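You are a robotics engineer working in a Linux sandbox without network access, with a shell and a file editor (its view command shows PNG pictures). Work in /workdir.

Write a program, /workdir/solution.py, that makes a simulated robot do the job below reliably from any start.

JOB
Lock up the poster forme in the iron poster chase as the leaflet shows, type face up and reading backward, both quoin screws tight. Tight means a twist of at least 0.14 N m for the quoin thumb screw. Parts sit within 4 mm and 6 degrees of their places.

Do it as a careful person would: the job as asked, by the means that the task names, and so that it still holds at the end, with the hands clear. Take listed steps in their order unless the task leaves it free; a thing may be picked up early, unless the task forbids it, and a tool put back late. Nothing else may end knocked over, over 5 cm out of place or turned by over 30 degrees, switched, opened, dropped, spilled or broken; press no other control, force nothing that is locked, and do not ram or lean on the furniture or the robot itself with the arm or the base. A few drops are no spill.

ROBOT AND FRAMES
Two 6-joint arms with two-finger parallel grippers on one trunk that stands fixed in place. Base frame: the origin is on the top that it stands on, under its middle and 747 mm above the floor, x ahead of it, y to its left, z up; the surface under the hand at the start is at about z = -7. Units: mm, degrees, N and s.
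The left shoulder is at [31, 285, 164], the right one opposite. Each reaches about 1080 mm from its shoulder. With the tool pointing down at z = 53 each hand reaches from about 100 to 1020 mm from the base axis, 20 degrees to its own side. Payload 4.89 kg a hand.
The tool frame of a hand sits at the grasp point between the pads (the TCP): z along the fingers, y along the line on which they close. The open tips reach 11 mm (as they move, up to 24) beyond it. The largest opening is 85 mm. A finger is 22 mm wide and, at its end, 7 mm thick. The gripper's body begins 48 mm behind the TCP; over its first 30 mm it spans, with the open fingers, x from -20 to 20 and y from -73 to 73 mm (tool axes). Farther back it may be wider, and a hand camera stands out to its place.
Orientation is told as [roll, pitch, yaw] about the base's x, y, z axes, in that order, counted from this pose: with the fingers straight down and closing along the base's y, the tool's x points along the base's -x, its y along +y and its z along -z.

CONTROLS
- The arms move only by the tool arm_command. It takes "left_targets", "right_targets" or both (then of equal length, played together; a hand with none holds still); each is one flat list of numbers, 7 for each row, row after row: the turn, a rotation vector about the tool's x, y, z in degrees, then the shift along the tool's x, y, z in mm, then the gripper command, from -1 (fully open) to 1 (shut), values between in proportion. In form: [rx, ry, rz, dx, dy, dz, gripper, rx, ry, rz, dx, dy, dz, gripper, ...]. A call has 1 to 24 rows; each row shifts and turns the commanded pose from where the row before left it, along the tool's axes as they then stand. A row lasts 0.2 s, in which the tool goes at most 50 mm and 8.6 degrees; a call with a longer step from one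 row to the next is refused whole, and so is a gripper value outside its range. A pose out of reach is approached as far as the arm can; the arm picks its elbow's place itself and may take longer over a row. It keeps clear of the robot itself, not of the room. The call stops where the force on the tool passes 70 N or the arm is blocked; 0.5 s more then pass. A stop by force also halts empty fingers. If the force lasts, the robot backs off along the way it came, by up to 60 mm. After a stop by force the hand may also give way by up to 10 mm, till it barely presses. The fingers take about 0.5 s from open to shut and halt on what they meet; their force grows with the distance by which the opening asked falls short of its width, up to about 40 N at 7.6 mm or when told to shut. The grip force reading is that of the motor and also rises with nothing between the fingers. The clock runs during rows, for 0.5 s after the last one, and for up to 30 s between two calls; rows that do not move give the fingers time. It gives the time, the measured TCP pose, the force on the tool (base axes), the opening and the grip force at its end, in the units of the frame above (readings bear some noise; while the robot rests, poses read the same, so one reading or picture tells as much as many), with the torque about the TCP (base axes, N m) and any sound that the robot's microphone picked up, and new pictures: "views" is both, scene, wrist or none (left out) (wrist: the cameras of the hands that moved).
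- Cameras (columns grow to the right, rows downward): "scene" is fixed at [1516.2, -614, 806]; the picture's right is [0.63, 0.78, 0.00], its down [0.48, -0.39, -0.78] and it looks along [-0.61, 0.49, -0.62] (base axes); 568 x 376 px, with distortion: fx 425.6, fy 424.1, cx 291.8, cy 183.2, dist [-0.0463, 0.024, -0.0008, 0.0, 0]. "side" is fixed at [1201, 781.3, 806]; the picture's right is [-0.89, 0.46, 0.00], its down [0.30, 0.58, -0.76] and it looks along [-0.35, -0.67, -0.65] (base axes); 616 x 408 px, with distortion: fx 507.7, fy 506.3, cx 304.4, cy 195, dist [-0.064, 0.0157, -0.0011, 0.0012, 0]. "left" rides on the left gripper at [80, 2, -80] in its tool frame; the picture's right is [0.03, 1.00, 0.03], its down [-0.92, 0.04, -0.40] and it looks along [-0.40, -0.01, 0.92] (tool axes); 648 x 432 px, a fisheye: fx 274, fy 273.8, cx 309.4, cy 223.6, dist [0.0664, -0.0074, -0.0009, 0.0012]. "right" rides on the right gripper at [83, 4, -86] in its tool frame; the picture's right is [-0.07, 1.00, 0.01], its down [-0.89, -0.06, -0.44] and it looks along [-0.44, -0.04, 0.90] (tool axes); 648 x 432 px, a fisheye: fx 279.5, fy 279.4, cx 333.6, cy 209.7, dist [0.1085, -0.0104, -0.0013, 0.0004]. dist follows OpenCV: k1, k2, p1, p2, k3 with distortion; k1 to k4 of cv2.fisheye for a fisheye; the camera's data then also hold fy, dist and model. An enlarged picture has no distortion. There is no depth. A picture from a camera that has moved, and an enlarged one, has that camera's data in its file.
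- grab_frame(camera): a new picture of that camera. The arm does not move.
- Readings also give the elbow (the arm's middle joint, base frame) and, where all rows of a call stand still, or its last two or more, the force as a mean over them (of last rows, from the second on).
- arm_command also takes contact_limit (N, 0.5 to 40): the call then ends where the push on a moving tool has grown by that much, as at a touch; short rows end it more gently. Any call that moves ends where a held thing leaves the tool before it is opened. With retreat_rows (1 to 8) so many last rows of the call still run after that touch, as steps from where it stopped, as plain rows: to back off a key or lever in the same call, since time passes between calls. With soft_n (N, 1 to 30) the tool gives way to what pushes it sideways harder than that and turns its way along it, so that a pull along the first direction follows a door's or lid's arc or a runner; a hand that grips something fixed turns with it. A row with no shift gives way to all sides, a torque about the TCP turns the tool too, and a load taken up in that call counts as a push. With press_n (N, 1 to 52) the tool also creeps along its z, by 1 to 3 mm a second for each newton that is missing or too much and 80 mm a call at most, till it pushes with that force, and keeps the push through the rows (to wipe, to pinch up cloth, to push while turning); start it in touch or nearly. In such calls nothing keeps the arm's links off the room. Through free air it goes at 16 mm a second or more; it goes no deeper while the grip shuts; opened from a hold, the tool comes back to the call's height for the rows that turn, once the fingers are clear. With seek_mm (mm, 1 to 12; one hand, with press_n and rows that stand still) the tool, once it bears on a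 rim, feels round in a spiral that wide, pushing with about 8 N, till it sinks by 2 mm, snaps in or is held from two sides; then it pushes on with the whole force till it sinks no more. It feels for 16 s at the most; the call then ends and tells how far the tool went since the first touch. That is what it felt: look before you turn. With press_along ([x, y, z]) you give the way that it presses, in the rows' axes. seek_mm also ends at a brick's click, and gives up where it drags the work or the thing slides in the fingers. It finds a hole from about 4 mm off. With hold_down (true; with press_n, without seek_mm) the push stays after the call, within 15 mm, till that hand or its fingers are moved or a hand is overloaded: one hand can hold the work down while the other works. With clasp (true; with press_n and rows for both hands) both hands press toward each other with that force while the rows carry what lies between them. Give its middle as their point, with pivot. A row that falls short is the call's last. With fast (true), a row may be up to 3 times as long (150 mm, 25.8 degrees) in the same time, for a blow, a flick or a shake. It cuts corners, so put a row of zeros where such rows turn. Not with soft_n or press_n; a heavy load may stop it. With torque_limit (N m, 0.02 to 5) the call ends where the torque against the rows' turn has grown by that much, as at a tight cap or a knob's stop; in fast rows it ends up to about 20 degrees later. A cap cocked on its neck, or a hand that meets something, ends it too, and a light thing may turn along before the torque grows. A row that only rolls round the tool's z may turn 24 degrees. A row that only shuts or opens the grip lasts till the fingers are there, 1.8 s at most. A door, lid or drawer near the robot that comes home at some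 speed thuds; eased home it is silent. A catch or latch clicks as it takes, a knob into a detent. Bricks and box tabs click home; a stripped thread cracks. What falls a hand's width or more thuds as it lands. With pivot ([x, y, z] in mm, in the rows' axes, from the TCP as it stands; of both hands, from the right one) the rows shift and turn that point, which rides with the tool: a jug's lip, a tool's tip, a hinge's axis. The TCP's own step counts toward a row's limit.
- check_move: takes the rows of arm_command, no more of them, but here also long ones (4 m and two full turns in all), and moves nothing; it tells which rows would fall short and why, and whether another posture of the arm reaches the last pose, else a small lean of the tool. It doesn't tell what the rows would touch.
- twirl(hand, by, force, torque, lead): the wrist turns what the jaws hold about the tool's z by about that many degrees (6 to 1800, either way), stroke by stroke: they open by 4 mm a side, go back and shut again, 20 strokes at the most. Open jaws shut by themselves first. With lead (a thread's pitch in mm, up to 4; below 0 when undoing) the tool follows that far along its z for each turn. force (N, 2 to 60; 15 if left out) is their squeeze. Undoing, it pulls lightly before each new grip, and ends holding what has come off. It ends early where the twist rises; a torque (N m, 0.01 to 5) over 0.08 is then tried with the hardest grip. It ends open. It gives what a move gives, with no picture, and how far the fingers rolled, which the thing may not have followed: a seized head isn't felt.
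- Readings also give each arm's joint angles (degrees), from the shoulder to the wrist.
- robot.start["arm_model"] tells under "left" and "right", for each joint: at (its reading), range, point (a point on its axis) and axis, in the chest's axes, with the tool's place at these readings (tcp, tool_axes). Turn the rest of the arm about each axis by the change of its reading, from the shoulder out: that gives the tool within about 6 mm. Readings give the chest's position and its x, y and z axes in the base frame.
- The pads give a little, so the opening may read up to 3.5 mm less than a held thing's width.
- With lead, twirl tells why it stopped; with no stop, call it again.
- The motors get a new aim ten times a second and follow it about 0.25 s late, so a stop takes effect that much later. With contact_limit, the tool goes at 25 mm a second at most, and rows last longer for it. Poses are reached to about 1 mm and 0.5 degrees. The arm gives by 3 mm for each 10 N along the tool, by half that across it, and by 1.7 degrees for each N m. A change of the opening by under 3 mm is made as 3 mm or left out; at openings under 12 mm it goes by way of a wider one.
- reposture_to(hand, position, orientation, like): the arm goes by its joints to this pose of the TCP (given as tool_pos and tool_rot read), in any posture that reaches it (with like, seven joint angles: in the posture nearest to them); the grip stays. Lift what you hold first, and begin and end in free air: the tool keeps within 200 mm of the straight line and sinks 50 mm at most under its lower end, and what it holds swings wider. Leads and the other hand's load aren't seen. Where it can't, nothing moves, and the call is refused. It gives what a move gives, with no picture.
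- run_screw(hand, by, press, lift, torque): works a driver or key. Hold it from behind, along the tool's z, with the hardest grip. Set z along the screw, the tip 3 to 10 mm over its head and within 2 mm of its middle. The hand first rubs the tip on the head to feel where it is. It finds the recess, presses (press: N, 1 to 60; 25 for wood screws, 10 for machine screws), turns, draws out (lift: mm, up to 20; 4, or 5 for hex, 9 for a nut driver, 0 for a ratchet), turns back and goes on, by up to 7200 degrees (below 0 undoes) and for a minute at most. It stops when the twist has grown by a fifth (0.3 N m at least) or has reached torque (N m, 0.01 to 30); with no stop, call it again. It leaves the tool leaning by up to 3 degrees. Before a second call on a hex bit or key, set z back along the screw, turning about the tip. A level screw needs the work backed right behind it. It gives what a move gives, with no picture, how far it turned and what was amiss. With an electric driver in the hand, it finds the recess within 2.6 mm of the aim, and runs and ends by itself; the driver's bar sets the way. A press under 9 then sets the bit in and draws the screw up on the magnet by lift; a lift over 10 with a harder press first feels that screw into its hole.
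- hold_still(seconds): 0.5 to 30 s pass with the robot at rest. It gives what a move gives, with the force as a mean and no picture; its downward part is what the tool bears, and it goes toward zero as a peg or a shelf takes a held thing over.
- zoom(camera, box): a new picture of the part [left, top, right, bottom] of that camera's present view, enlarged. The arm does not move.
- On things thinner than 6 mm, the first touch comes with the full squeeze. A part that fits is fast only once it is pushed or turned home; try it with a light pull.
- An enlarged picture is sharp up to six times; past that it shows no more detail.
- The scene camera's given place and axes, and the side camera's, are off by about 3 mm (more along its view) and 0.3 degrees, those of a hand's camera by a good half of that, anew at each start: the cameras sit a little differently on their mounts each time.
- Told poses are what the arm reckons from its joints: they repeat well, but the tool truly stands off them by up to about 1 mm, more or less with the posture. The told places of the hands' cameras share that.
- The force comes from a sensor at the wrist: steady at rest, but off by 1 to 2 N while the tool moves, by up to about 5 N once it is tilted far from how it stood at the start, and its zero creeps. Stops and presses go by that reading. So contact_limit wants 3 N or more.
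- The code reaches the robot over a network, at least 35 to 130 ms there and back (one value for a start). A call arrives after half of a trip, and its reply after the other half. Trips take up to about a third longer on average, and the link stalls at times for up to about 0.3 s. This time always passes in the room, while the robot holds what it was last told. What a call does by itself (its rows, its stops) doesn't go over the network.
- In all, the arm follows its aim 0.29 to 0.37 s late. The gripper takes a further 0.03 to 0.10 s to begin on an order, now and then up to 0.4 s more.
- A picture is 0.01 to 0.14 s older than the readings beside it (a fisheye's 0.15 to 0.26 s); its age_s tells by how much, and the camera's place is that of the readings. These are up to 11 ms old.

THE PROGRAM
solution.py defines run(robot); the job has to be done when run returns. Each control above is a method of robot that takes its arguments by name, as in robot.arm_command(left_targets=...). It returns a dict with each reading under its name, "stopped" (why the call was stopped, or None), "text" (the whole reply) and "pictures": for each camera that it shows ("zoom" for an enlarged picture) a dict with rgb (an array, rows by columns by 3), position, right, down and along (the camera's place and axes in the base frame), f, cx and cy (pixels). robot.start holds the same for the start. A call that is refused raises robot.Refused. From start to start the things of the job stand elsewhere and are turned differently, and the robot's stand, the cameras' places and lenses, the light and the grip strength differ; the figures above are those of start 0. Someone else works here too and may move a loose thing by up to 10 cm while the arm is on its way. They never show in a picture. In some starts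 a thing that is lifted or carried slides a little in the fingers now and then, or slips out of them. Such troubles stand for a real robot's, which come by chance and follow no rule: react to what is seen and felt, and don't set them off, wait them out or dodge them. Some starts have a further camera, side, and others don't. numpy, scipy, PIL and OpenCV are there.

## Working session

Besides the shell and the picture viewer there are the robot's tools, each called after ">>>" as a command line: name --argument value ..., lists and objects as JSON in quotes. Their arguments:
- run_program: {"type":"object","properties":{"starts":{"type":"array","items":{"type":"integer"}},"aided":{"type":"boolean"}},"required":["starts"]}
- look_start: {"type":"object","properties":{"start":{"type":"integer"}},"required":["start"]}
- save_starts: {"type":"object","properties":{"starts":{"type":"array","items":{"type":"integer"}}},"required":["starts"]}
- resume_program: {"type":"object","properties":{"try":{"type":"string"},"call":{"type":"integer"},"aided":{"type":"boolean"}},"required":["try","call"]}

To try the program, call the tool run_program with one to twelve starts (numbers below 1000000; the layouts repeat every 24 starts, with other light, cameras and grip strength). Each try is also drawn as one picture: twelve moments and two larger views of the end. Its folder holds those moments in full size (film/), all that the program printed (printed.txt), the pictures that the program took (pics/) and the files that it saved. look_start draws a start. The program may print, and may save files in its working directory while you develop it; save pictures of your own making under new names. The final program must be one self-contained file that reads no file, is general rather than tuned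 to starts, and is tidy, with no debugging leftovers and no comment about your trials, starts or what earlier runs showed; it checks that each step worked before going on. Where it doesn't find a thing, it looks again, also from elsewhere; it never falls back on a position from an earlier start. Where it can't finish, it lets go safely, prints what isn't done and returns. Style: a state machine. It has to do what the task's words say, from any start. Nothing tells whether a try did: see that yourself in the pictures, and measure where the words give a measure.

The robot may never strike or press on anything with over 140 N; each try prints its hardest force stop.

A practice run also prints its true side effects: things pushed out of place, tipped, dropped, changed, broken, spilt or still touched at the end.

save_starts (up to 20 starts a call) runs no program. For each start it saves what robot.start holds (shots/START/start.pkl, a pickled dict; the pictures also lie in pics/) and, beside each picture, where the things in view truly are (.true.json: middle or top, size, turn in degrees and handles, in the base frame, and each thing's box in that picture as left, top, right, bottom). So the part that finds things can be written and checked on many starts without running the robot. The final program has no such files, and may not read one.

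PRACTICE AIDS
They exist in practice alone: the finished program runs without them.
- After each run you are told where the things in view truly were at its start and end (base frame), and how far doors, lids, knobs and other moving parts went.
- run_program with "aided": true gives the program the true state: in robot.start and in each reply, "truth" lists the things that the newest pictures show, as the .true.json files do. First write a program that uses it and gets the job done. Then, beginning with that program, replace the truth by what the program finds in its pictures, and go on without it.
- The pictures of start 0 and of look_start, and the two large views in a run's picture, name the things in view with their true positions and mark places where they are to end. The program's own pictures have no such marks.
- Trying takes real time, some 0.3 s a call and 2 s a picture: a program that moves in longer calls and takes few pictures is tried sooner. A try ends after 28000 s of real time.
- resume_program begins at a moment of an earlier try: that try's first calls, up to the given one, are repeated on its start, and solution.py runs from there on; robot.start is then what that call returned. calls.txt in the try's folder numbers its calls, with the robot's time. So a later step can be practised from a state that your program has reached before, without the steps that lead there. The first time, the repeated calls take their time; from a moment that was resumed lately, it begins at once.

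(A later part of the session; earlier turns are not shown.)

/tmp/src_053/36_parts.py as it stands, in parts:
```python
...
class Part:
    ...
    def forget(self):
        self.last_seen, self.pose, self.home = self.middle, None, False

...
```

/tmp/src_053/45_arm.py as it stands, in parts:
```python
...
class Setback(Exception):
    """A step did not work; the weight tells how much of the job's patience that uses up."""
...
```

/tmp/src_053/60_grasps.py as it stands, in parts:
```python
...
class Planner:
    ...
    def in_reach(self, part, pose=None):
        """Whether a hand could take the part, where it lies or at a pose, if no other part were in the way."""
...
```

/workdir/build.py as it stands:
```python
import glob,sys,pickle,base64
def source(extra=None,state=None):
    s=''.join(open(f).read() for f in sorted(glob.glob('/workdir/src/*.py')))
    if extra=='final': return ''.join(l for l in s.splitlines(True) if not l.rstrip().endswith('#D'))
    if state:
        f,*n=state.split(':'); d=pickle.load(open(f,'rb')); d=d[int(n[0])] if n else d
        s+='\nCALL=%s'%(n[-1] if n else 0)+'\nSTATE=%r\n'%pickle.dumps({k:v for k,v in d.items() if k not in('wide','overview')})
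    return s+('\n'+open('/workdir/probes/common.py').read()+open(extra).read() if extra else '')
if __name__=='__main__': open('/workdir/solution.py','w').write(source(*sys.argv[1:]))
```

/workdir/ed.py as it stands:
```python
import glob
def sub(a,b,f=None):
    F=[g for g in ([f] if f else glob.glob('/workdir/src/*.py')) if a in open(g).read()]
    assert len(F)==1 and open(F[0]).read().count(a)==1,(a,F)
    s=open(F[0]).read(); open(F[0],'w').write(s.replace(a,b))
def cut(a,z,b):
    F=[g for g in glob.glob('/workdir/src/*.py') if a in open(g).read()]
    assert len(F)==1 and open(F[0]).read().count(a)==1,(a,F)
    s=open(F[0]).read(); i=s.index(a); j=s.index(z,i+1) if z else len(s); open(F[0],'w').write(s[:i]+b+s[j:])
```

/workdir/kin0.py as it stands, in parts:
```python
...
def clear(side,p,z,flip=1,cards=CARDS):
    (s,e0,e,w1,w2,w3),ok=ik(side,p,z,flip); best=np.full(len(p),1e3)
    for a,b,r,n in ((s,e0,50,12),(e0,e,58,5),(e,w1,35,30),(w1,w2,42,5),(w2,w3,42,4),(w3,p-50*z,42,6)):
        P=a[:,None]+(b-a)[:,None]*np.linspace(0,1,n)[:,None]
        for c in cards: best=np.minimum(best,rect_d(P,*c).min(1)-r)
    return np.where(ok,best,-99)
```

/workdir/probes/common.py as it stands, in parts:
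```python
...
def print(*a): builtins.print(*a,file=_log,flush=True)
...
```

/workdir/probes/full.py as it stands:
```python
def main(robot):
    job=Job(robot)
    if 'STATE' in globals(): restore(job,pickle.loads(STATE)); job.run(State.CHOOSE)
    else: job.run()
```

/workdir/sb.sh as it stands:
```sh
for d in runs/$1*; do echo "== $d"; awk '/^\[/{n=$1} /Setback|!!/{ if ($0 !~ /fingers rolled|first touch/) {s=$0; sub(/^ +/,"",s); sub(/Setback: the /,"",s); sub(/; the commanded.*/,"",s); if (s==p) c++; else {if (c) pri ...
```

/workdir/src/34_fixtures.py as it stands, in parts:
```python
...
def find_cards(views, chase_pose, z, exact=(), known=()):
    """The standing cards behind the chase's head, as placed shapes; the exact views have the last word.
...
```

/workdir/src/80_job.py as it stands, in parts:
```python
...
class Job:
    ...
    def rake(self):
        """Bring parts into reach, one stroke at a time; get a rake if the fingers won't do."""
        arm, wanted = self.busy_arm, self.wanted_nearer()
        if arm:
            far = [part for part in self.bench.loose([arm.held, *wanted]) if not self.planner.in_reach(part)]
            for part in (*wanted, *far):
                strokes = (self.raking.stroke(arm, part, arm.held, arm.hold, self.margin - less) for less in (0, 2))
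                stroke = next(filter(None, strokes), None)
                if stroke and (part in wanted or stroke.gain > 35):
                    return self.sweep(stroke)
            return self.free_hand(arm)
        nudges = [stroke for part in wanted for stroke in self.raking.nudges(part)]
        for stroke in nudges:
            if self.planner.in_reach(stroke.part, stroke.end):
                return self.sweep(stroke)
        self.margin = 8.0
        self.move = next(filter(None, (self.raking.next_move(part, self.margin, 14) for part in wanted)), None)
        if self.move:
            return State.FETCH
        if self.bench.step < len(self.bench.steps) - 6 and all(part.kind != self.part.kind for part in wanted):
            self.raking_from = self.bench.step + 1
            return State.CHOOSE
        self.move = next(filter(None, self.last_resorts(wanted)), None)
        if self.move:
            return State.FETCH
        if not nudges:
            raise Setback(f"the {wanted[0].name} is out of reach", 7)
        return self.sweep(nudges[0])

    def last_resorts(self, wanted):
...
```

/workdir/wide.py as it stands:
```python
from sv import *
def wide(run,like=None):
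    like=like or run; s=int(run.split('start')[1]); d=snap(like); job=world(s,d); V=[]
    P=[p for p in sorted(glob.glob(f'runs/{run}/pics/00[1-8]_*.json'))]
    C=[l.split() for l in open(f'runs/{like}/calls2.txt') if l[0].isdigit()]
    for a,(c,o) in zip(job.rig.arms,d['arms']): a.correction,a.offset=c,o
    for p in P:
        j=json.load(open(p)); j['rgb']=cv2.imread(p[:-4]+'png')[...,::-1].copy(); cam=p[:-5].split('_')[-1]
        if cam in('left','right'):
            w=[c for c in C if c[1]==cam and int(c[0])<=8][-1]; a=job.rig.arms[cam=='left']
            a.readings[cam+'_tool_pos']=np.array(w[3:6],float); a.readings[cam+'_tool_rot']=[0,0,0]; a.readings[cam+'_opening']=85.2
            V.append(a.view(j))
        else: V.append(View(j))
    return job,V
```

View /workdir/v/a.png

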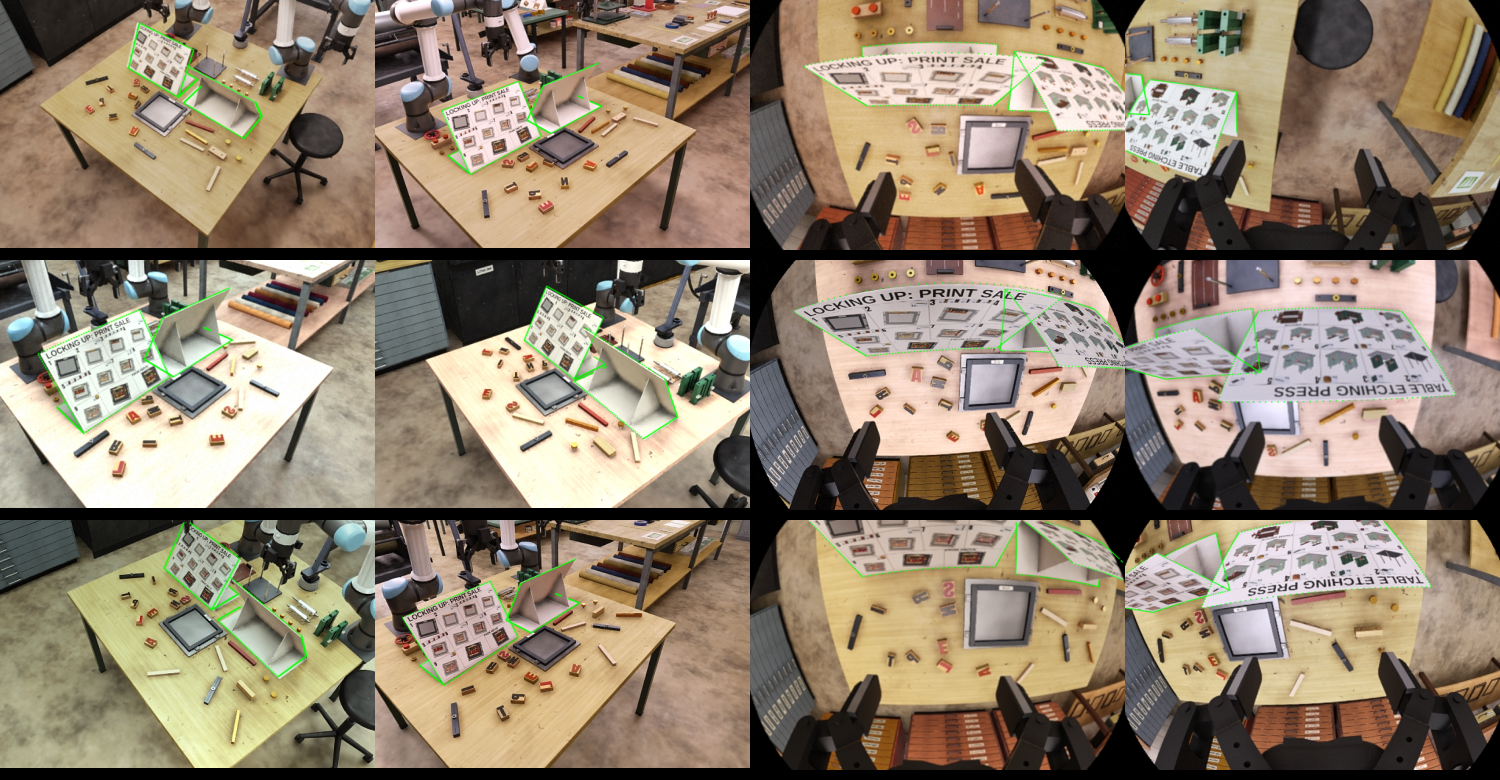

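```bash
cd /workdir && cat > t.py <<'E'
from wide import *
job,V=wide('054_start351'); b=job.bench; I=next(p for p in b.parts if p.kind=='I')
print('with the misfitted card:',job.planner.in_reach(I))
b.cards=find_cards(V,b.chase,b.top,[v for v in V if v.arm]); job.planner.reached.clear(); print('with the right card:',job.planner.in_reach(I))
E
OMP_NUM_THREADS=1 python t.py; cat > e.py <<'E'
from ed import *
sub('''        if not nudges:
            raise Setback(f"the {wanted[0].name} is out of reach", 7)
''','''        if not nudges:
            wanted[0].forget()
            raise Setback(f"the {wanted[0].name} is out of reach", 5)
''')
E
python e.py && python build.py probes/full.py
```

```text
with the misfitted card: True
card 0.780 0.959 -0.01 -0.38 238.95 321.69 -11.74
card 0.804 0.957 0.03 -0.13 -232.36 148.17 -11.74
with the right card: True
```

>>> run_program --starts '[351,329,331,332,334,335,338,339,341,342,352,354]'

```text
start 351: the program ran to its end; ended at 2405 s after 1002 calls; force stops 0; side effects: none; picture: runs/055_start351/film.png
truly, at the start (base frame, mm): poster letter p middle [874.0, -364.0, 9.0], turned 130.0 degrees; poster letter r middle [666.0, -331.0, 9.0], turned -155.0 degrees; poster letter i middle [703.0, -466.0, 9.0], turned 160.0 degrees; poster letter n middle [704.0, -248.0, 9.0], turned -164.0 degrees; poster letter t middle [884.0, -442.0, 9.0], turned 75.0 degrees; poster letter s middle [641.0, -250.0, 9.0], turned 95.0 degrees; poster letter a middle [928.0, -105.0, 9.0], turned -156.0 degrees; poster letter l middle [905.0, -252.0, 9.0], turned 146.0 degrees; poster letter e middle [829.0, -259.0, 9.0], turned -79.0 degrees; beech furniture stick middle [962.0, 66.0, 6.0], turned 154.0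 degrees; beech furniture stick middle [708.0, 138.0, 6.0], turned 70.0 degrees; brass rule middle [855.0, 427.0, 9.0], turned -138.0 degrees; red side stick middle [610.0, 166.0, 6.0], turned 97.0 degrees; steel quoin middle [834.0, 249.0, 10.0], turned -150.0 degrees; steel quoin middle [784.0, -566.0, 10.0], turned 154.0 degrees; quoin thumb screw middle [615.0, 332.0, 11.0], turned 68.0 degrees
truly, at the end (base frame, mm): poster letter p middle [673.0, -41.0, 21.0], turned 93.0 degrees; poster letter r middle [674.0, -72.0, 21.0], turned 93.0 degrees; poster letter i middle [676.0, -95.0, 21.0], turned -87.0 degrees; poster letter n middle [677.0, -119.0, 21.0], turned 93.0 degrees; poster letter t middle [678.0, -150.0, 21.0], turned 93.0 degrees; poster letter s middle [734.0, -41.0, 21.0], turned 93.0 degrees; poster letter a middle [736.0, -77.0, 21.0], turned 93.0 degrees; poster letter l middle [737.0, -112.0, 21.0], turned 93.0 degrees; poster letter e middle [739.0, -144.0, 21.0], turned 93.0 degrees; beech furniture stick middle [769.0, -90.0, 17.0], turned 93.0 degrees; beech furniture stick middle [643.0, -97.0, 17.0], turned 93.0 degrees; brass rule middle [706.0, -93.0, 21.0], turned 93.0 degrees; red side stick middle [712.0, -16.0, 17.0], turned 3.0 degrees; steel quoin middle [788.0, -90.0, 21.0], turned 92.0 degrees; steel quoin middle [710.0, 3.0, 21.0], turned -178.0 degrees; quoin thumb screw middle [788.0, -90.0, 33.0], turned -114.0 degrees
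locked {3: 7, 14: 2}

start 329: the program ran to its end; ended at 1715 s after 877 calls; force stops 0; side effects: none; picture: runs/055_start329/film.png
truly, at the start (base frame, mm): poster letter p middle [933.0, -464.0, 2.0], turned -50.0 degrees; poster letter r middle [975.0, -355.0, 2.0], turned -25.0 degrees; poster letter i middle [982.0, -160.0, 2.0], turned -161.0 degrees; poster letter n middle [857.0, -360.0, 2.0], turned 134.0 degrees; poster letter t middle [782.0, -603.0, 2.0], turned -127.0 degrees; poster letter s middle [674.0, -423.0, 2.0], turned -136.0 degrees; poster letter a middle [740.0, -314.0, 2.0], turned 16.0 degrees; poster letter l middle [664.0, -331.0, 2.0], turned -24.0 degrees; poster letter e middle [785.0, -458.0, 2.0], turned -63.0 degrees; beech furniture stick middle [938.0, 179.0, -1.0], turned 72.0 degrees; beech furniture stick middle [1021.0, 1.0, -1.0], turned -124.0 degrees; brass rule middle [709.0, 126.0, 2.0], turned 107.0 degrees; red side stick middle [649.0, 134.0, -1.0], turned 89.0 degrees; steel quoin middle [827.0, 111.0, 3.0], turned 84.0 degrees; steel quoin middle [743.0, -517.0, 3.0], turned 179.0 degrees; quoin thumb screw middle [961.0, 376.0, 4.0], turned 42.0 degrees
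truly, at the end (base frame, mm): poster letter p middle [700.0, -79.0, 15.0], turned 89.0 degrees; poster letter r middle [699.0, -112.0, 15.0], turned 89.0 degrees; poster letter i middle [699.0, -137.0, 15.0], turned 89.0 degrees; poster letter n middle [699.0, -163.0, 15.0], turned 89.0 degrees; poster letter t middle [698.0, -196.0, 15.0], turned 89.0 degrees; poster letter s middle [765.0, -82.0, 15.0], turned 89.0 degrees; poster letter a middle [765.0, -122.0, 15.0], turned 89.0 degrees; poster letter l middle [764.0, -160.0, 15.0], turned 89.0 degrees; poster letter e middle [764.0, -194.0, 15.0], turned 89.0 degrees; beech furniture stick middle [664.0, -137.0, 11.0], turned 89.0 degrees; beech furniture stick middle [800.0, -138.0, 11.0], turned -91.0 degrees; brass rule middle [732.0, -137.0, 15.0], turned 89.0 degrees; red side stick middle [744.0, -54.0, 11.0], turned -1.0 degrees; steel quoin middle [745.0, -34.0, 16.0], turned 179.0 degrees; steel quoin middle [821.0, -138.0, 16.0], turned -92.0 degrees; quoin thumb screw middle [821.0, -138.0, 28.0], turned 41.0 degrees
locked {0: 3}

start 331: the program ran to its end; ended at 1736 s after 900 calls; force stops 0; side effects: none; picture: runs/055_start331/film.png
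truly, at the start (base frame, mm): poster letter p middle [850.0, -323.0, 10.0], turned 176.0 degrees; poster letter r middle [963.0, -278.0, 10.0], turned 92.0 degrees; poster letter i middle [1048.0, -323.0, 10.0], turned 135.0 degrees; poster letter n middle [682.0, -490.0, 10.0], turned 88.0 degrees; poster letter t middle [674.0, -243.0, 10.0], turned 89.0 degrees; poster letter s middle [703.0, -352.0, 10.0], turned -12.0 degrees; poster letter a middle [760.0, -290.0, 10.0], turned 32.0 degrees; poster letter l middle [794.0, -390.0, 10.0], turned -146.0 degrees; poster letter e middle [645.0, -375.0, 10.0], turned 6.0 degrees; beech furniture stick middle [1009.0, 251.0, 6.0], turned -153.0 degrees; beech furniture stick middle [948.0, -8.0, 6.0], turned 40.0 degrees; brass rule middle [728.0, 154.0, 10.0], turned -92.0 degrees; red side stick middle [866.0, -550.0, 6.0], turned 51.0 degrees; steel quoin middle [826.0, 114.0, 10.0], turned 104.0 degrees; steel quoin middle [902.0, -156.0, 10.0], turned -106.0 degrees; quoin thumb screw middle [674.0, 131.0, 11.0], turned -165.0 degrees
truly, at the end (base frame, mm): poster letter p middle [719.0, -70.0, 21.0], turned 88.0 degrees; poster letter r middle [718.0, -100.0, 21.0], turned 88.0 degrees; poster letter i middle [717.0, -124.0, 21.0], turned -92.0 degrees; poster letter n middle [716.0, -148.0, 21.0], turned 88.0 degrees; poster letter t middle [715.0, -179.0, 21.0], turned 88.0 degrees; poster letter s middle [779.0, -75.0, 21.0], turned 88.0 degrees; poster letter a middle [778.0, -112.0, 21.0], turned 88.0 degrees; poster letter l middle [777.0, -147.0, 21.0], turned 88.0 degrees; poster letter e middle [775.0, -179.0, 21.0], turned 88.0 degrees; beech furniture stick middle [810.0, -127.0, 18.0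], turned 88.0 degrees; beech furniture stick middle [684.0, -123.0, 18.0], turned 88.0 degrees; brass rule middle [747.0, -125.0, 21.0], turned 88.0 degrees; red side stick middle [760.0, -48.0, 18.0], turned -3.0 degrees; steel quoin middle [761.0, -30.0, 22.0], turned 177.0 degrees; steel quoin middle [830.0, -128.0, 22.0], turned -93.0 degrees; quoin thumb screw middle [830.0, -128.0, 33.0], turned 51.0 degrees
locked {}

start 332: the program ran to its end; ended at 1972 s after 1034 calls; force stops 0; side effects: none; picture: runs/055_start332/film.png
truly, at the start (base frame, mm): poster letter p middle [877.0, -322.0, 11.0], turned 139.0 degrees; poster letter r middle [1031.0, -125.0, 11.0], turned -119.0 degrees; poster letter i middle [663.0, -343.0, 11.0], turned 45.0 degrees; poster letter n middle [861.0, -214.0, 11.0], turned 106.0 degrees; poster letter t middle [766.0, -175.0, 11.0], turned -3.0 degrees; poster letter s middle [681.0, -229.0, 11.0], turned -125.0 degrees; poster letter a middle [994.0, -47.0, 11.0], turned 98.0 degrees; poster letter l middle [801.0, -340.0, 11.0], turned -162.0 degrees; poster letter e middle [798.0, -269.0, 11.0], turned -95.0 degrees; beech furniture stick middle [840.0, 215.0, 7.0], turned 84.0 degrees; beech furniture stick middle [1015.0, 272.0, 7.0], turned -148.0 degrees; brass rule middle [959.0, 137.0, 11.0], turned -62.0 degrees; red side stick middle [785.0, 234.0, 7.0], turned 78.0 degrees; steel quoin middle [889.0, 533.0, 11.0], turned 10.0 degrees; steel quoin middle [862.0, -452.0, 11.0], turned 7.0 degrees; quoin thumb screw middle [942.0, 370.0, 13.0], turned -128.0 degrees
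truly, at the end (base frame, mm): poster letter p middle [748.0, 40.0, 22.0], turned 85.0 degrees; poster letter r middle [746.0, 10.0, 22.0], turned 85.0 degrees; poster letter i middle [744.0, -13.0, 22.0], turned 85.0 degrees; poster letter n middle [742.0, -37.0, 22.0], turned 85.0 degrees; poster letter t middle [739.0, -67.0, 22.0], turned 85.0 degrees; poster letter s middle [808.0, 33.0, 22.0], turned 85.0 degrees; poster letter a middle [805.0, -3.0, 22.0], turned 85.0 degrees; poster letter l middle [802.0, -38.0, 22.0], turned 85.0 degrees; poster letter e middle [799.0, -70.0, 22.0], turned 85.0 degrees; beech furniture stick middle [711.0, -10.0, 19.0], turned -95.0 degrees; beech furniture stick middle [836.0, -21.0, 19.0], turned 85.0 degrees; brass rule middle [774.0, -15.0, 22.0], turned -95.0 degrees; red side stick middle [791.0, 60.0, 19.0], turned -6.0 degrees; steel quoin middle [793.0, 78.0, 23.0], turned 174.0 degrees; steel quoin middle [855.0, -23.0, 23.0], turned -96.0 degrees; quoin thumb screw middle [855.0, -23.0, 34.0], turned 0.0 degrees
locked {0: 3, 1: 2, 7: 2, 14: 2}

start 334: the program ran to its end; ended at 2076 s after 1063 calls; force stops 0; side effects: none; picture: runs/055_start334/film.png
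truly, at the start (base frame, mm): poster letter p middle [1009.0, -110.0, 7.0], turned -154.0 degrees; poster letter r middle [700.0, -276.0, 7.0], turned 16.0 degrees; poster letter i middle [752.0, -514.0, 7.0], turned -174.0 degrees; poster letter n middle [901.0, -359.0, 7.0], turned -112.0 degrees; poster letter t middle [967.0, -513.0, 7.0], turned 166.0 degrees; poster letter s middle [1011.0, -255.0, 7.0], turned 79.0 degrees; poster letter a middle [798.0, -269.0, 7.0], turned 75.0 degrees; poster letter l middle [961.0, -378.0, 7.0], turned 4.0 degrees; poster letter e middle [993.0, -193.0, 7.0], turned -18.0 degrees; beech furniture stick middle [843.0, 139.0, 3.0], turned -92.0 degrees; beech furniture stick middle [682.0, 134.0, 3.0], turned -89.0 degrees; brass rule middle [1027.0, 299.0, 7.0], turned -75.0 degrees; red side stick middle [742.0, 189.0, 3.0], turned -105.0 degrees; steel quoin middle [790.0, 434.0, 7.0], turned 144.0 degrees; steel quoin middle [808.0, -408.0, 7.0], turned -69.0 degrees; quoin thumb screw middle [872.0, 244.0, 9.0], turned 167.0 degrees
truly, at the end (base frame, mm): poster letter p middle [758.0, -49.0, 18.0], turned 92.0 degrees; poster letter r middle [759.0, -78.0, 18.0], turned 92.0 degrees; poster letter i middle [759.0, -101.0, 18.0], turned -88.0 degrees; poster letter n middle [760.0, -125.0, 18.0], turned 92.0 degrees; poster letter t middle [761.0, -154.0, 18.0], turned 92.0 degrees; poster letter s middle [816.0, -50.0, 18.0], turned 92.0 degrees; poster letter a middle [818.0, -85.0, 18.0], turned 92.0 degrees; poster letter l middle [819.0, -119.0, 18.0], turned 92.0 degrees; poster letter e middle [820.0, -150.0, 18.0], turned 92.0 degrees; beech furniture stick middle [728.0, -102.0, 15.0], turned 92.0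 degrees; beech furniture stick middle [850.0, -98.0, 15.0], turned 92.0 degrees; brass rule middle [789.0, -100.0, 18.0], turned -88.0 degrees; red side stick middle [796.0, -25.0, 15.0], turned 2.0 degrees; steel quoin middle [795.0, -8.0, 19.0], turned -179.0 degrees; steel quoin middle [869.0, -98.0, 19.0], turned 91.0 degrees; quoin thumb screw middle [795.0, -8.0, 30.0], turned 163.0 degrees
locked {5: 5, 6: 6}

start 335: the program ran to its end; ended at 1991 s after 1073 calls; force stops 0; side effects: none; picture: runs/055_start335/film.png
truly, at the start (base frame, mm): poster letter p middle [929.0, -56.0, 11.0], turned -112.0 degrees; poster letter r middle [792.0, -218.0, 11.0], turned 49.0 degrees; poster letter i middle [897.0, -371.0, 11.0], turned -94.0 degrees; poster letter n middle [866.0, -193.0, 11.0], turned -80.0 degrees; poster letter t middle [702.0, -509.0, 11.0], turned -91.0 degrees; poster letter s middle [870.0, -527.0, 11.0], turned 31.0 degrees; poster letter a middle [683.0, -242.0, 11.0], turned 24.0 degrees; poster letter l middle [752.0, -284.0, 11.0], turned 61.0 degrees; poster letter e middle [907.0, -276.0, 11.0], turned -78.0 degrees; beech furniture stick middle [1001.0, 111.0, 8.0], turned 109.0 degrees; beech furniture stick middle [777.0, 182.0, 8.0], turned 76.0 degrees; brass rule middle [736.0, 425.0, 11.0], turned 91.0 degrees; red side stick middle [685.0, 215.0, 8.0], turned -94.0 degrees; steel quoin middle [866.0, 154.0, 12.0], turned 84.0 degrees; steel quoin middle [686.0, -376.0, 12.0], turned -5.0 degrees; quoin thumb screw middle [895.0, 48.0, 13.0], turned 143.0 degrees
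truly, at the end (base frame, mm): poster letter p middle [723.0, -1.0, 24.0], turned 87.0 degrees; poster letter r middle [721.0, -32.0, 24.0], turned 87.0 degrees; poster letter i middle [719.0, -56.0, 24.0], turned -93.0 degrees; poster letter n middle [718.0, -81.0, 24.0], turned 87.0 degrees; poster letter t middle [716.0, -113.0, 24.0], turned 87.0 degrees; poster letter s middle [785.0, -6.0, 24.0], turned 87.0 degrees; poster letter a middle [783.0, -44.0, 24.0], turned 87.0 degrees; poster letter l middle [781.0, -80.0, 24.0], turned 87.0 degrees; poster letter e middle [779.0, -114.0, 24.0], turned 87.0 degrees; beech furniture stick middle [816.0, -62.0, 20.0], turned 87.0 degrees; beech furniture stick middle [685.0, -54.0, 20.0], turned 87.0 degrees; brass rule middle [751.0, -58.0, 24.0], turned 87.0 degrees; red side stick middle [767.0, 22.0, 20.0], turned -4.0 degrees; steel quoin middle [767.0, 40.0, 24.0], turned 176.0 degrees; steel quoin middle [836.0, -63.0, 24.0], turned 86.0 degrees; quoin thumb screw middle [836.0, -63.0, 36.0], turned 142.0 degrees
locked {7: 4}

start 338: the program ran to its end; ended at 1828 s after 929 calls; force stops 0; side effects: none; picture: runs/055_start338/film.png
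truly, at the start (base frame, mm): poster letter p middle [919.0, -460.0, 2.0], turned -78.0 degrees; poster letter r middle [779.0, -505.0, 2.0], turned -166.0 degrees; poster letter i middle [664.0, -564.0, 2.0], turned -118.0 degrees; poster letter n middle [704.0, -283.0, 2.0], turned -73.0 degrees; poster letter t middle [916.0, -389.0, 2.0], turned 76.0 degrees; poster letter s middle [996.0, -302.0, 2.0], turned -68.0 degrees; poster letter a middle [788.0, -289.0, 2.0], turned -99.0 degrees; poster letter l middle [661.0, -473.0, 2.0], turned -54.0 degrees; poster letter e middle [727.0, -402.0, 2.0], turned -48.0 degrees; beech furniture stick middle [812.0, 118.0, -1.0], turned -94.0 degrees; beech furniture stick middle [769.0, 105.0, -1.0], turned 84.0 degrees; brass rule middle [892.0, 117.0, 2.0], turned 89.0 degrees; red side stick middle [713.0, 147.0, -1.0], turned 77.0 degrees; steel quoin middle [990.0, -43.0, 3.0], turned 90.0 degrees; steel quoin middle [779.0, -617.0, 3.0], turned -159.0 degrees; quoin thumb screw middle [956.0, 384.0, 4.0], turned 51.0 degrees
truly, at the end (base frame, mm): poster letter p middle [745.0, -84.0, 15.0], turned 83.0 degrees; poster letter r middle [741.0, -116.0, 15.0], turned 83.0 degrees; poster letter i middle [738.0, -140.0, 15.0], turned -97.0 degrees; poster letter n middle [735.0, -165.0, 15.0], turned 83.0 degrees; poster letter t middle [731.0, -197.0, 15.0], turned 83.0 degrees; poster letter s middle [808.0, -94.0, 15.0], turned 83.0 degrees; poster letter a middle [803.0, -132.0, 15.0], turned 83.0 degrees; poster letter l middle [799.0, -169.0, 15.0], turned 83.0 degrees; poster letter e middle [795.0, -202.0, 15.0], turned 83.0 degrees; beech furniture stick middle [704.0, -136.0, 11.0], turned -97.0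 degrees; beech furniture stick middle [836.0, -152.0, 11.0], turned -97.0 degrees; brass rule middle [770.0, -144.0, 15.0], turned 83.0 degrees; red side stick middle [792.0, -64.0, 11.0], turned -8.0 degrees; steel quoin middle [794.0, -46.0, 15.0], turned 172.0 degrees; steel quoin middle [856.0, -154.0, 15.0], turned -98.0 degrees; quoin thumb screw middle [856.0, -154.0, 27.0], turned 132.0 degrees
locked {}

start 339: the program ran to its end; ended at 1916 s after 982 calls; force stops 0; side effects: none; picture: runs/055_start339/film.png
truly, at the start (base frame, mm): poster letter p middle [905.0, -445.0, 9.0], turned 137.0 degrees; poster letter r middle [696.0, -293.0, 9.0], turned -7.0 degrees; poster letter i middle [815.0, -258.0, 9.0], turned 97.0 degrees; poster letter n middle [954.0, -318.0, 9.0], turned -137.0 degrees; poster letter t middle [800.0, -472.0, 9.0], turned -17.0 degrees; poster letter s middle [678.0, -369.0, 9.0], turned -63.0 degrees; poster letter a middle [974.0, -159.0, 9.0], turned -81.0 degrees; poster letter l middle [776.0, -321.0, 9.0], turned 5.0 degrees; poster letter e middle [983.0, -467.0, 9.0], turned -13.0 degrees; beech furniture stick middle [886.0, 147.0, 5.0], turned 90.0 degrees; beech furniture stick middle [998.0, 333.0, 5.0], turned 6.0 degrees; brass rule middle [834.0, 142.0, 9.0], turned 84.0 degrees; red side stick middle [762.0, 121.0, 5.0], turned -83.0 degrees; steel quoin middle [1041.0, -40.0, 9.0], turned 83.0 degrees; steel quoin middle [784.0, -593.0, 9.0], turned -37.0 degrees; quoin thumb screw middle [841.0, 390.0, 11.0], turned 126.0 degrees
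truly, at the end (base frame, mm): poster letter p middle [751.0, -71.0, 21.0], turned 83.0 degrees; poster letter r middle [747.0, -101.0, 21.0], turned 83.0 degrees; poster letter i middle [744.0, -125.0, 21.0], turned -97.0 degrees; poster letter n middle [742.0, -149.0, 21.0], turned 83.0 degrees; poster letter t middle [738.0, -179.0, 21.0], turned 83.0 degrees; poster letter s middle [811.0, -80.0, 21.0], turned 83.0 degrees; poster letter a middle [807.0, -117.0, 21.0], turned 83.0 degrees; poster letter l middle [803.0, -152.0, 21.0], turned 83.0 degrees; poster letter e middle [799.0, -184.0, 21.0], turned 83.0 degrees; beech furniture stick middle [838.0, -135.0, 17.0], turned 83.0 degrees; beech furniture stick middle [712.0, -121.0, 17.0], turned -97.0 degrees; brass rule middle [775.0, -128.0, 21.0], turned 83.0 degrees; red side stick middle [794.0, -52.0, 17.0], turned -7.0 degrees; steel quoin middle [796.0, -34.0, 21.0], turned -8.0 degrees; steel quoin middle [857.0, -137.0, 21.0], turned 82.0 degrees; quoin thumb screw middle [857.0, -137.0, 33.0], turned 25.0 degrees
locked {7: 2, 13: 2}

start 341: the program ran to its end; ended at 2064 s after 1029 calls; force stops 0; side effects: none; picture: runs/055_start341/film.png
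truly, at the start (base frame, mm): poster letter p middle [810.0, -160.0, 10.0], turned -97.0 degrees; poster letter r middle [704.0, -161.0, 10.0], turned 113.0 degrees; poster letter i middle [666.0, -444.0, 10.0], turned -52.0 degrees; poster letter n middle [961.0, -356.0, 10.0], turned 173.0 degrees; poster letter t middle [860.0, -223.0, 10.0], turned -159.0 degrees; poster letter s middle [927.0, -132.0, 10.0], turned -97.0 degrees; poster letter a middle [1054.0, -65.0, 10.0], turned 14.0 degrees; poster letter l middle [891.0, -469.0, 10.0], turned 83.0 degrees; poster letter e middle [977.0, 10.0, 10.0], turned -116.0 degrees; beech furniture stick middle [900.0, 278.0, 6.0], turned 88.0 degrees; beech furniture stick middle [798.0, 190.0, 6.0], turned 3.0 degrees; brass rule middle [729.0, 295.0, 10.0], turned 93.0 degrees; red side stick middle [694.0, 284.0, 6.0], turned 89.0 degrees; steel quoin middle [992.0, 215.0, 10.0], turned -160.0 degrees; steel quoin middle [804.0, -375.0, 10.0], turned 30.0 degrees; quoin thumb screw middle [896.0, 529.0, 11.0], turned -56.0 degrees
truly, at the end (base frame, mm): poster letter p middle [742.0, 60.0, 21.0], turned 90.0 degrees; poster letter r middle [741.0, 31.0, 21.0], turned 90.0 degrees; poster letter i middle [741.0, 8.0, 21.0], turned 90.0 degrees; poster letter n middle [741.0, -16.0, 21.0], turned 90.0 degrees; poster letter t middle [741.0, -46.0, 21.0], turned 90.0 degrees; poster letter s middle [801.0, 58.0, 21.0], turned 90.0 degrees; poster letter a middle [801.0, 22.0, 21.0], turned 90.0 degrees; poster letter l middle [801.0, -12.0, 21.0], turned 89.0 degrees; poster letter e middle [800.0, -44.0, 21.0], turned 89.0 degrees; beech furniture stick middle [833.0, 7.0, 18.0], turned 89.0 degrees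; beech furniture stick middle [709.0, 8.0, 18.0], turned 90.0 degrees; brass rule middle [771.0, 8.0, 21.0], turned 89.0 degrees; red side stick middle [783.0, 84.0, 18.0], turned 179.0 degrees; steel quoin middle [784.0, 101.0, 21.0], turned 179.0 degrees; steel quoin middle [852.0, 7.0, 21.0], turned -92.0 degrees; quoin thumb screw middle [852.0, 7.0, 33.0], turned -97.0 degrees
locked {7: 5}

start 342: the program ran to its end; ended at 1980 s after 989 calls; force stops 0; side effects: none; picture: runs/055_start342/film.png
truly, at the start (base frame, mm): poster letter p middle [663.0, -458.0, 2.0], turned -123.0 degrees; poster letter r middle [974.0, 11.0, 2.0], turned -100.0 degrees; poster letter i middle [683.0, -180.0, 2.0], turned 137.0 degrees; poster letter n middle [920.0, -300.0, 2.0], turned 72.0 degrees; poster letter t middle [857.0, -155.0, 2.0], turned -111.0 degrees; poster letter s middle [679.0, -327.0, 2.0], turned -150.0 degrees; poster letter a middle [765.0, -157.0, 2.0], turned -136.0 degrees; poster letter l middle [753.0, -431.0, 2.0], turned -121.0 degrees; poster letter e middle [943.0, -137.0, 2.0], turned 99.0 degrees; beech furniture stick middle [817.0, 297.0, -2.0], turned 83.0 degrees; beech furniture stick middle [742.0, 300.0, -2.0], turned 71.0 degrees; brass rule middle [950.0, 136.0, 2.0], turned 40.0 degrees; red side stick middle [668.0, 278.0, -2.0], turned 86.0 degrees; steel quoin middle [995.0, 323.0, 2.0], turned -148.0 degrees; steel quoin middle [820.0, -388.0, 2.0], turned 86.0 degrees; quoin thumb screw middle [955.0, 420.0, 3.0], turned 143.0 degrees
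truly, at the end (base frame, mm): poster letter p middle [718.0, 86.0, 13.0], turned 88.0 degrees; poster letter r middle [717.0, 56.0, 13.0], turned 88.0 degrees; poster letter i middle [717.0, 33.0, 13.0], turned -92.0 degrees; poster letter n middle [716.0, 9.0, 13.0], turned 88.0 degrees; poster letter t middle [715.0, -21.0, 13.0], turned 88.0 degrees; poster letter s middle [778.0, 82.0, 13.0], turned 88.0 degrees; poster letter a middle [777.0, 46.0, 13.0], turned 88.0 degrees; poster letter l middle [776.0, 11.0, 13.0], turned 88.0 degrees; poster letter e middle [775.0, -20.0, 13.0], turned 88.0 degrees; beech furniture stick middle [684.0, 34.0, 10.0], turned -92.0 degrees; beech furniture stick middle [809.0, 31.0, 10.0], turned 88.0 degrees; brass rule middle [747.0, 32.0, 13.0], turned 88.0 degrees; red side stick middle [760.0, 108.0, 10.0], turned -2.0 degrees; steel quoin middle [760.0, 127.0, 13.0], turned -3.0 degrees; steel quoin middle [828.0, 30.0, 13.0], turned -93.0 degrees; quoin thumb screw middle [760.0, 127.0, 25.0], turned 106.0 degrees
locked {1: 3}

start 352: the program ran to its end; ended at 1839 s after 925 calls; force stops 0; side effects: none; picture: runs/055_start352/film.png
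truly, at the start (base frame, mm): poster letter p middle [824.0, -278.0, 9.0], turned -179.0 degrees; poster letter r middle [665.0, -300.0, 9.0], turned -157.0 degrees; poster letter i middle [1027.0, -258.0, 9.0], turned -24.0 degrees; poster letter n middle [579.0, -43.0, 9.0], turned -110.0 degrees; poster letter t middle [835.0, -383.0, 9.0], turned 115.0 degrees; poster letter s middle [792.0, -210.0, 9.0], turned 20.0 degrees; poster letter a middle [906.0, -450.0, 9.0], turned -7.0 degrees; poster letter l middle [922.0, -210.0, 9.0], turned 169.0 degrees; poster letter e middle [672.0, -379.0, 9.0], turned 4.0 degrees; beech furniture stick middle [951.0, 116.0, 5.0], turned 51.0 degrees; beech furniture stick middle [778.0, 198.0, 5.0], turned 54.0 degrees; brass rule middle [702.0, 464.0, 9.0], turned -121.0 degrees; red side stick middle [680.0, 201.0, 5.0], turned 95.0 degrees; steel quoin middle [997.0, 372.0, 9.0], turned -35.0 degrees; steel quoin middle [742.0, -524.0, 9.0], turned 4.0 degrees; quoin thumb screw middle [876.0, 278.0, 11.0], turned -5.0 degrees
truly, at the end (base frame, mm): poster letter p middle [724.0, 13.0, 20.0], turned 89.0 degrees; poster letter r middle [724.0, -16.0, 20.0], turned 89.0 degrees; poster letter i middle [724.0, -39.0, 20.0], turned 89.0 degrees; poster letter n middle [724.0, -62.0, 20.0], turned 89.0 degrees; poster letter t middle [723.0, -92.0, 20.0], turned 89.0 degrees; poster letter s middle [784.0, 11.0, 20.0], turned 89.0 degrees; poster letter a middle [784.0, -25.0, 20.0], turned 89.0 degrees; poster letter l middle [783.0, -59.0, 20.0], turned 89.0 degrees; poster letter e middle [783.0, -91.0, 20.0], turned 89.0 degrees; beech furniture stick middle [816.0, -40.0, 17.0], turned -91.0 degrees; beech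 furniture stick middle [692.0, -38.0, 17.0], turned -91.0 degrees; brass rule middle [754.0, -39.0, 20.0], turned -91.0 degrees; red side stick middle [765.0, 37.0, 17.0], turned 178.0 degrees; steel quoin middle [764.0, 54.0, 21.0], turned -2.0 degrees; steel quoin middle [834.0, -41.0, 21.0], turned 88.0 degrees; quoin thumb screw middle [764.0, 54.0, 32.0], turned -136.0 degrees
locked {1: 2}

start 354: the program ran to its end; ended at 1766 s after 913 calls; force stops 0; side effects: none; picture: runs/055_start354/film.png
truly, at the start (base frame, mm): poster letter p middle [917.0, -360.0, 5.0], turned -31.0 degrees; poster letter r middle [807.0, -342.0, 5.0], turned -51.0 degrees; poster letter i middle [941.0, -430.0, 5.0], turned 170.0 degrees; poster letter n middle [888.0, -281.0, 5.0], turned 83.0 degrees; poster letter t middle [721.0, -510.0, 5.0], turned -58.0 degrees; poster letter s middle [731.0, -262.0, 5.0], turned -150.0 degrees; poster letter a middle [801.0, -244.0, 5.0], turned -21.0 degrees; poster letter l middle [949.0, -127.0, 5.0], turned -20.0 degrees; poster letter e middle [663.0, -269.0, 5.0], turned -86.0 degrees; beech furniture stick middle [747.0, 184.0, 2.0], turned 77.0 degrees; beech furniture stick middle [901.0, 87.0, 2.0], turned -83.0 degrees; brass rule middle [808.0, 209.0, 5.0], turned 101.0 degrees; red side stick middle [704.0, 214.0, 2.0], turned 86.0 degrees; steel quoin middle [830.0, 515.0, 6.0], turned 159.0 degrees; steel quoin middle [807.0, -164.0, 6.0], turned -18.0 degrees; quoin thumb screw middle [963.0, 68.0, 7.0], turned -157.0 degrees
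truly, at the end (base frame, mm): poster letter p middle [735.0, 33.0, 17.0], turned 87.0 degrees; poster letter r middle [733.0, 4.0, 17.0], turned 87.0 degrees; poster letter i middle [732.0, -18.0, 17.0], turned -93.0 degrees; poster letter n middle [731.0, -42.0, 17.0], turned 86.0 degrees; poster letter t middle [729.0, -71.0, 17.0], turned 87.0 degrees; poster letter s middle [793.0, 27.0, 17.0], turned 86.0 degrees; poster letter a middle [791.0, -8.0, 17.0], turned 86.0 degrees; poster letter l middle [789.0, -41.0, 17.0], turned 86.0 degrees; poster letter e middle [787.0, -72.0, 17.0], turned 86.0 degrees; beech furniture stick middle [701.0, -17.0, 13.0], turned -93.0 degrees; beech furniture stick middle [822.0, -24.0, 13.0], turned -94.0 degrees; brass rule middle [761.0, -20.0, 17.0], turned -94.0 degrees; red side stick middle [775.0, 53.0, 13.0], turned -3.0 degrees; steel quoin middle [776.0, 71.0, 17.0], turned -4.0 degrees; steel quoin middle [840.0, -25.0, 17.0], turned 86.0 degrees; quoin thumb screw middle [776.0, 71.0, 28.0], turned 54.0 degrees
locked {7: 2}
```

```bash
cd /workdir && bash sb.sh 055; grep -c leant runs/05[15]*/calls2.txt | grep -v ":0"
```

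```text
== runs/055_start329
[93] beech stick is not where it was.
== runs/055_start331

== runs/055_start332
[87] beech stick is not where it was.
[818] !! 827 stopped in row 3 (left hand): the held thing left the tool
[818] quoin has slipped out of the jaws.
== runs/055_start334
[429] fingers met something beside the letter P. x2
[501] rule is out of reach.
== runs/055_start335
[474] screw is not where it was.
== runs/055_start338

== runs/055_start339
[707] quoin is not where it was.
== runs/055_start341
[400] fingers met something beside the beech stick.
== runs/055_start342

== runs/055_start351
[237] letter I is out of reach.
[283] letter I is not where it was.
[778] !! 790 stopped in row 6 (right hand): the held thing left the tool
[778] quoin has slipped out of the jaws.
== runs/055_start352

== runs/055_start354
[146] letter N does not lie as it was thought to. x2
[480] letter L is not where it was.
```

```bash
cd /workdir && python build.py final && wc solution.py && awk 'length>120' solution.py | head; grep -n "print(\|pickle\|open(\|#D" solution.py; ls runs | tail -15; cp solution.py /tmp/solution_056.py; cp -r src /tmp/src_056
```

```text
  2822  17939 145796 solution.py
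2461:                print(f"Setback: {setback}.")
2817:        print(f"Not done: {'; '.join(undone)}." if undone else "The forme is locked up.")
053_start340
053_start351
054_start351
055_start329
055_start331
055_start332
055_start334
055_start335
055_start338
055_start339
055_start341
055_start342
055_start351
055_start352
055_start354
```

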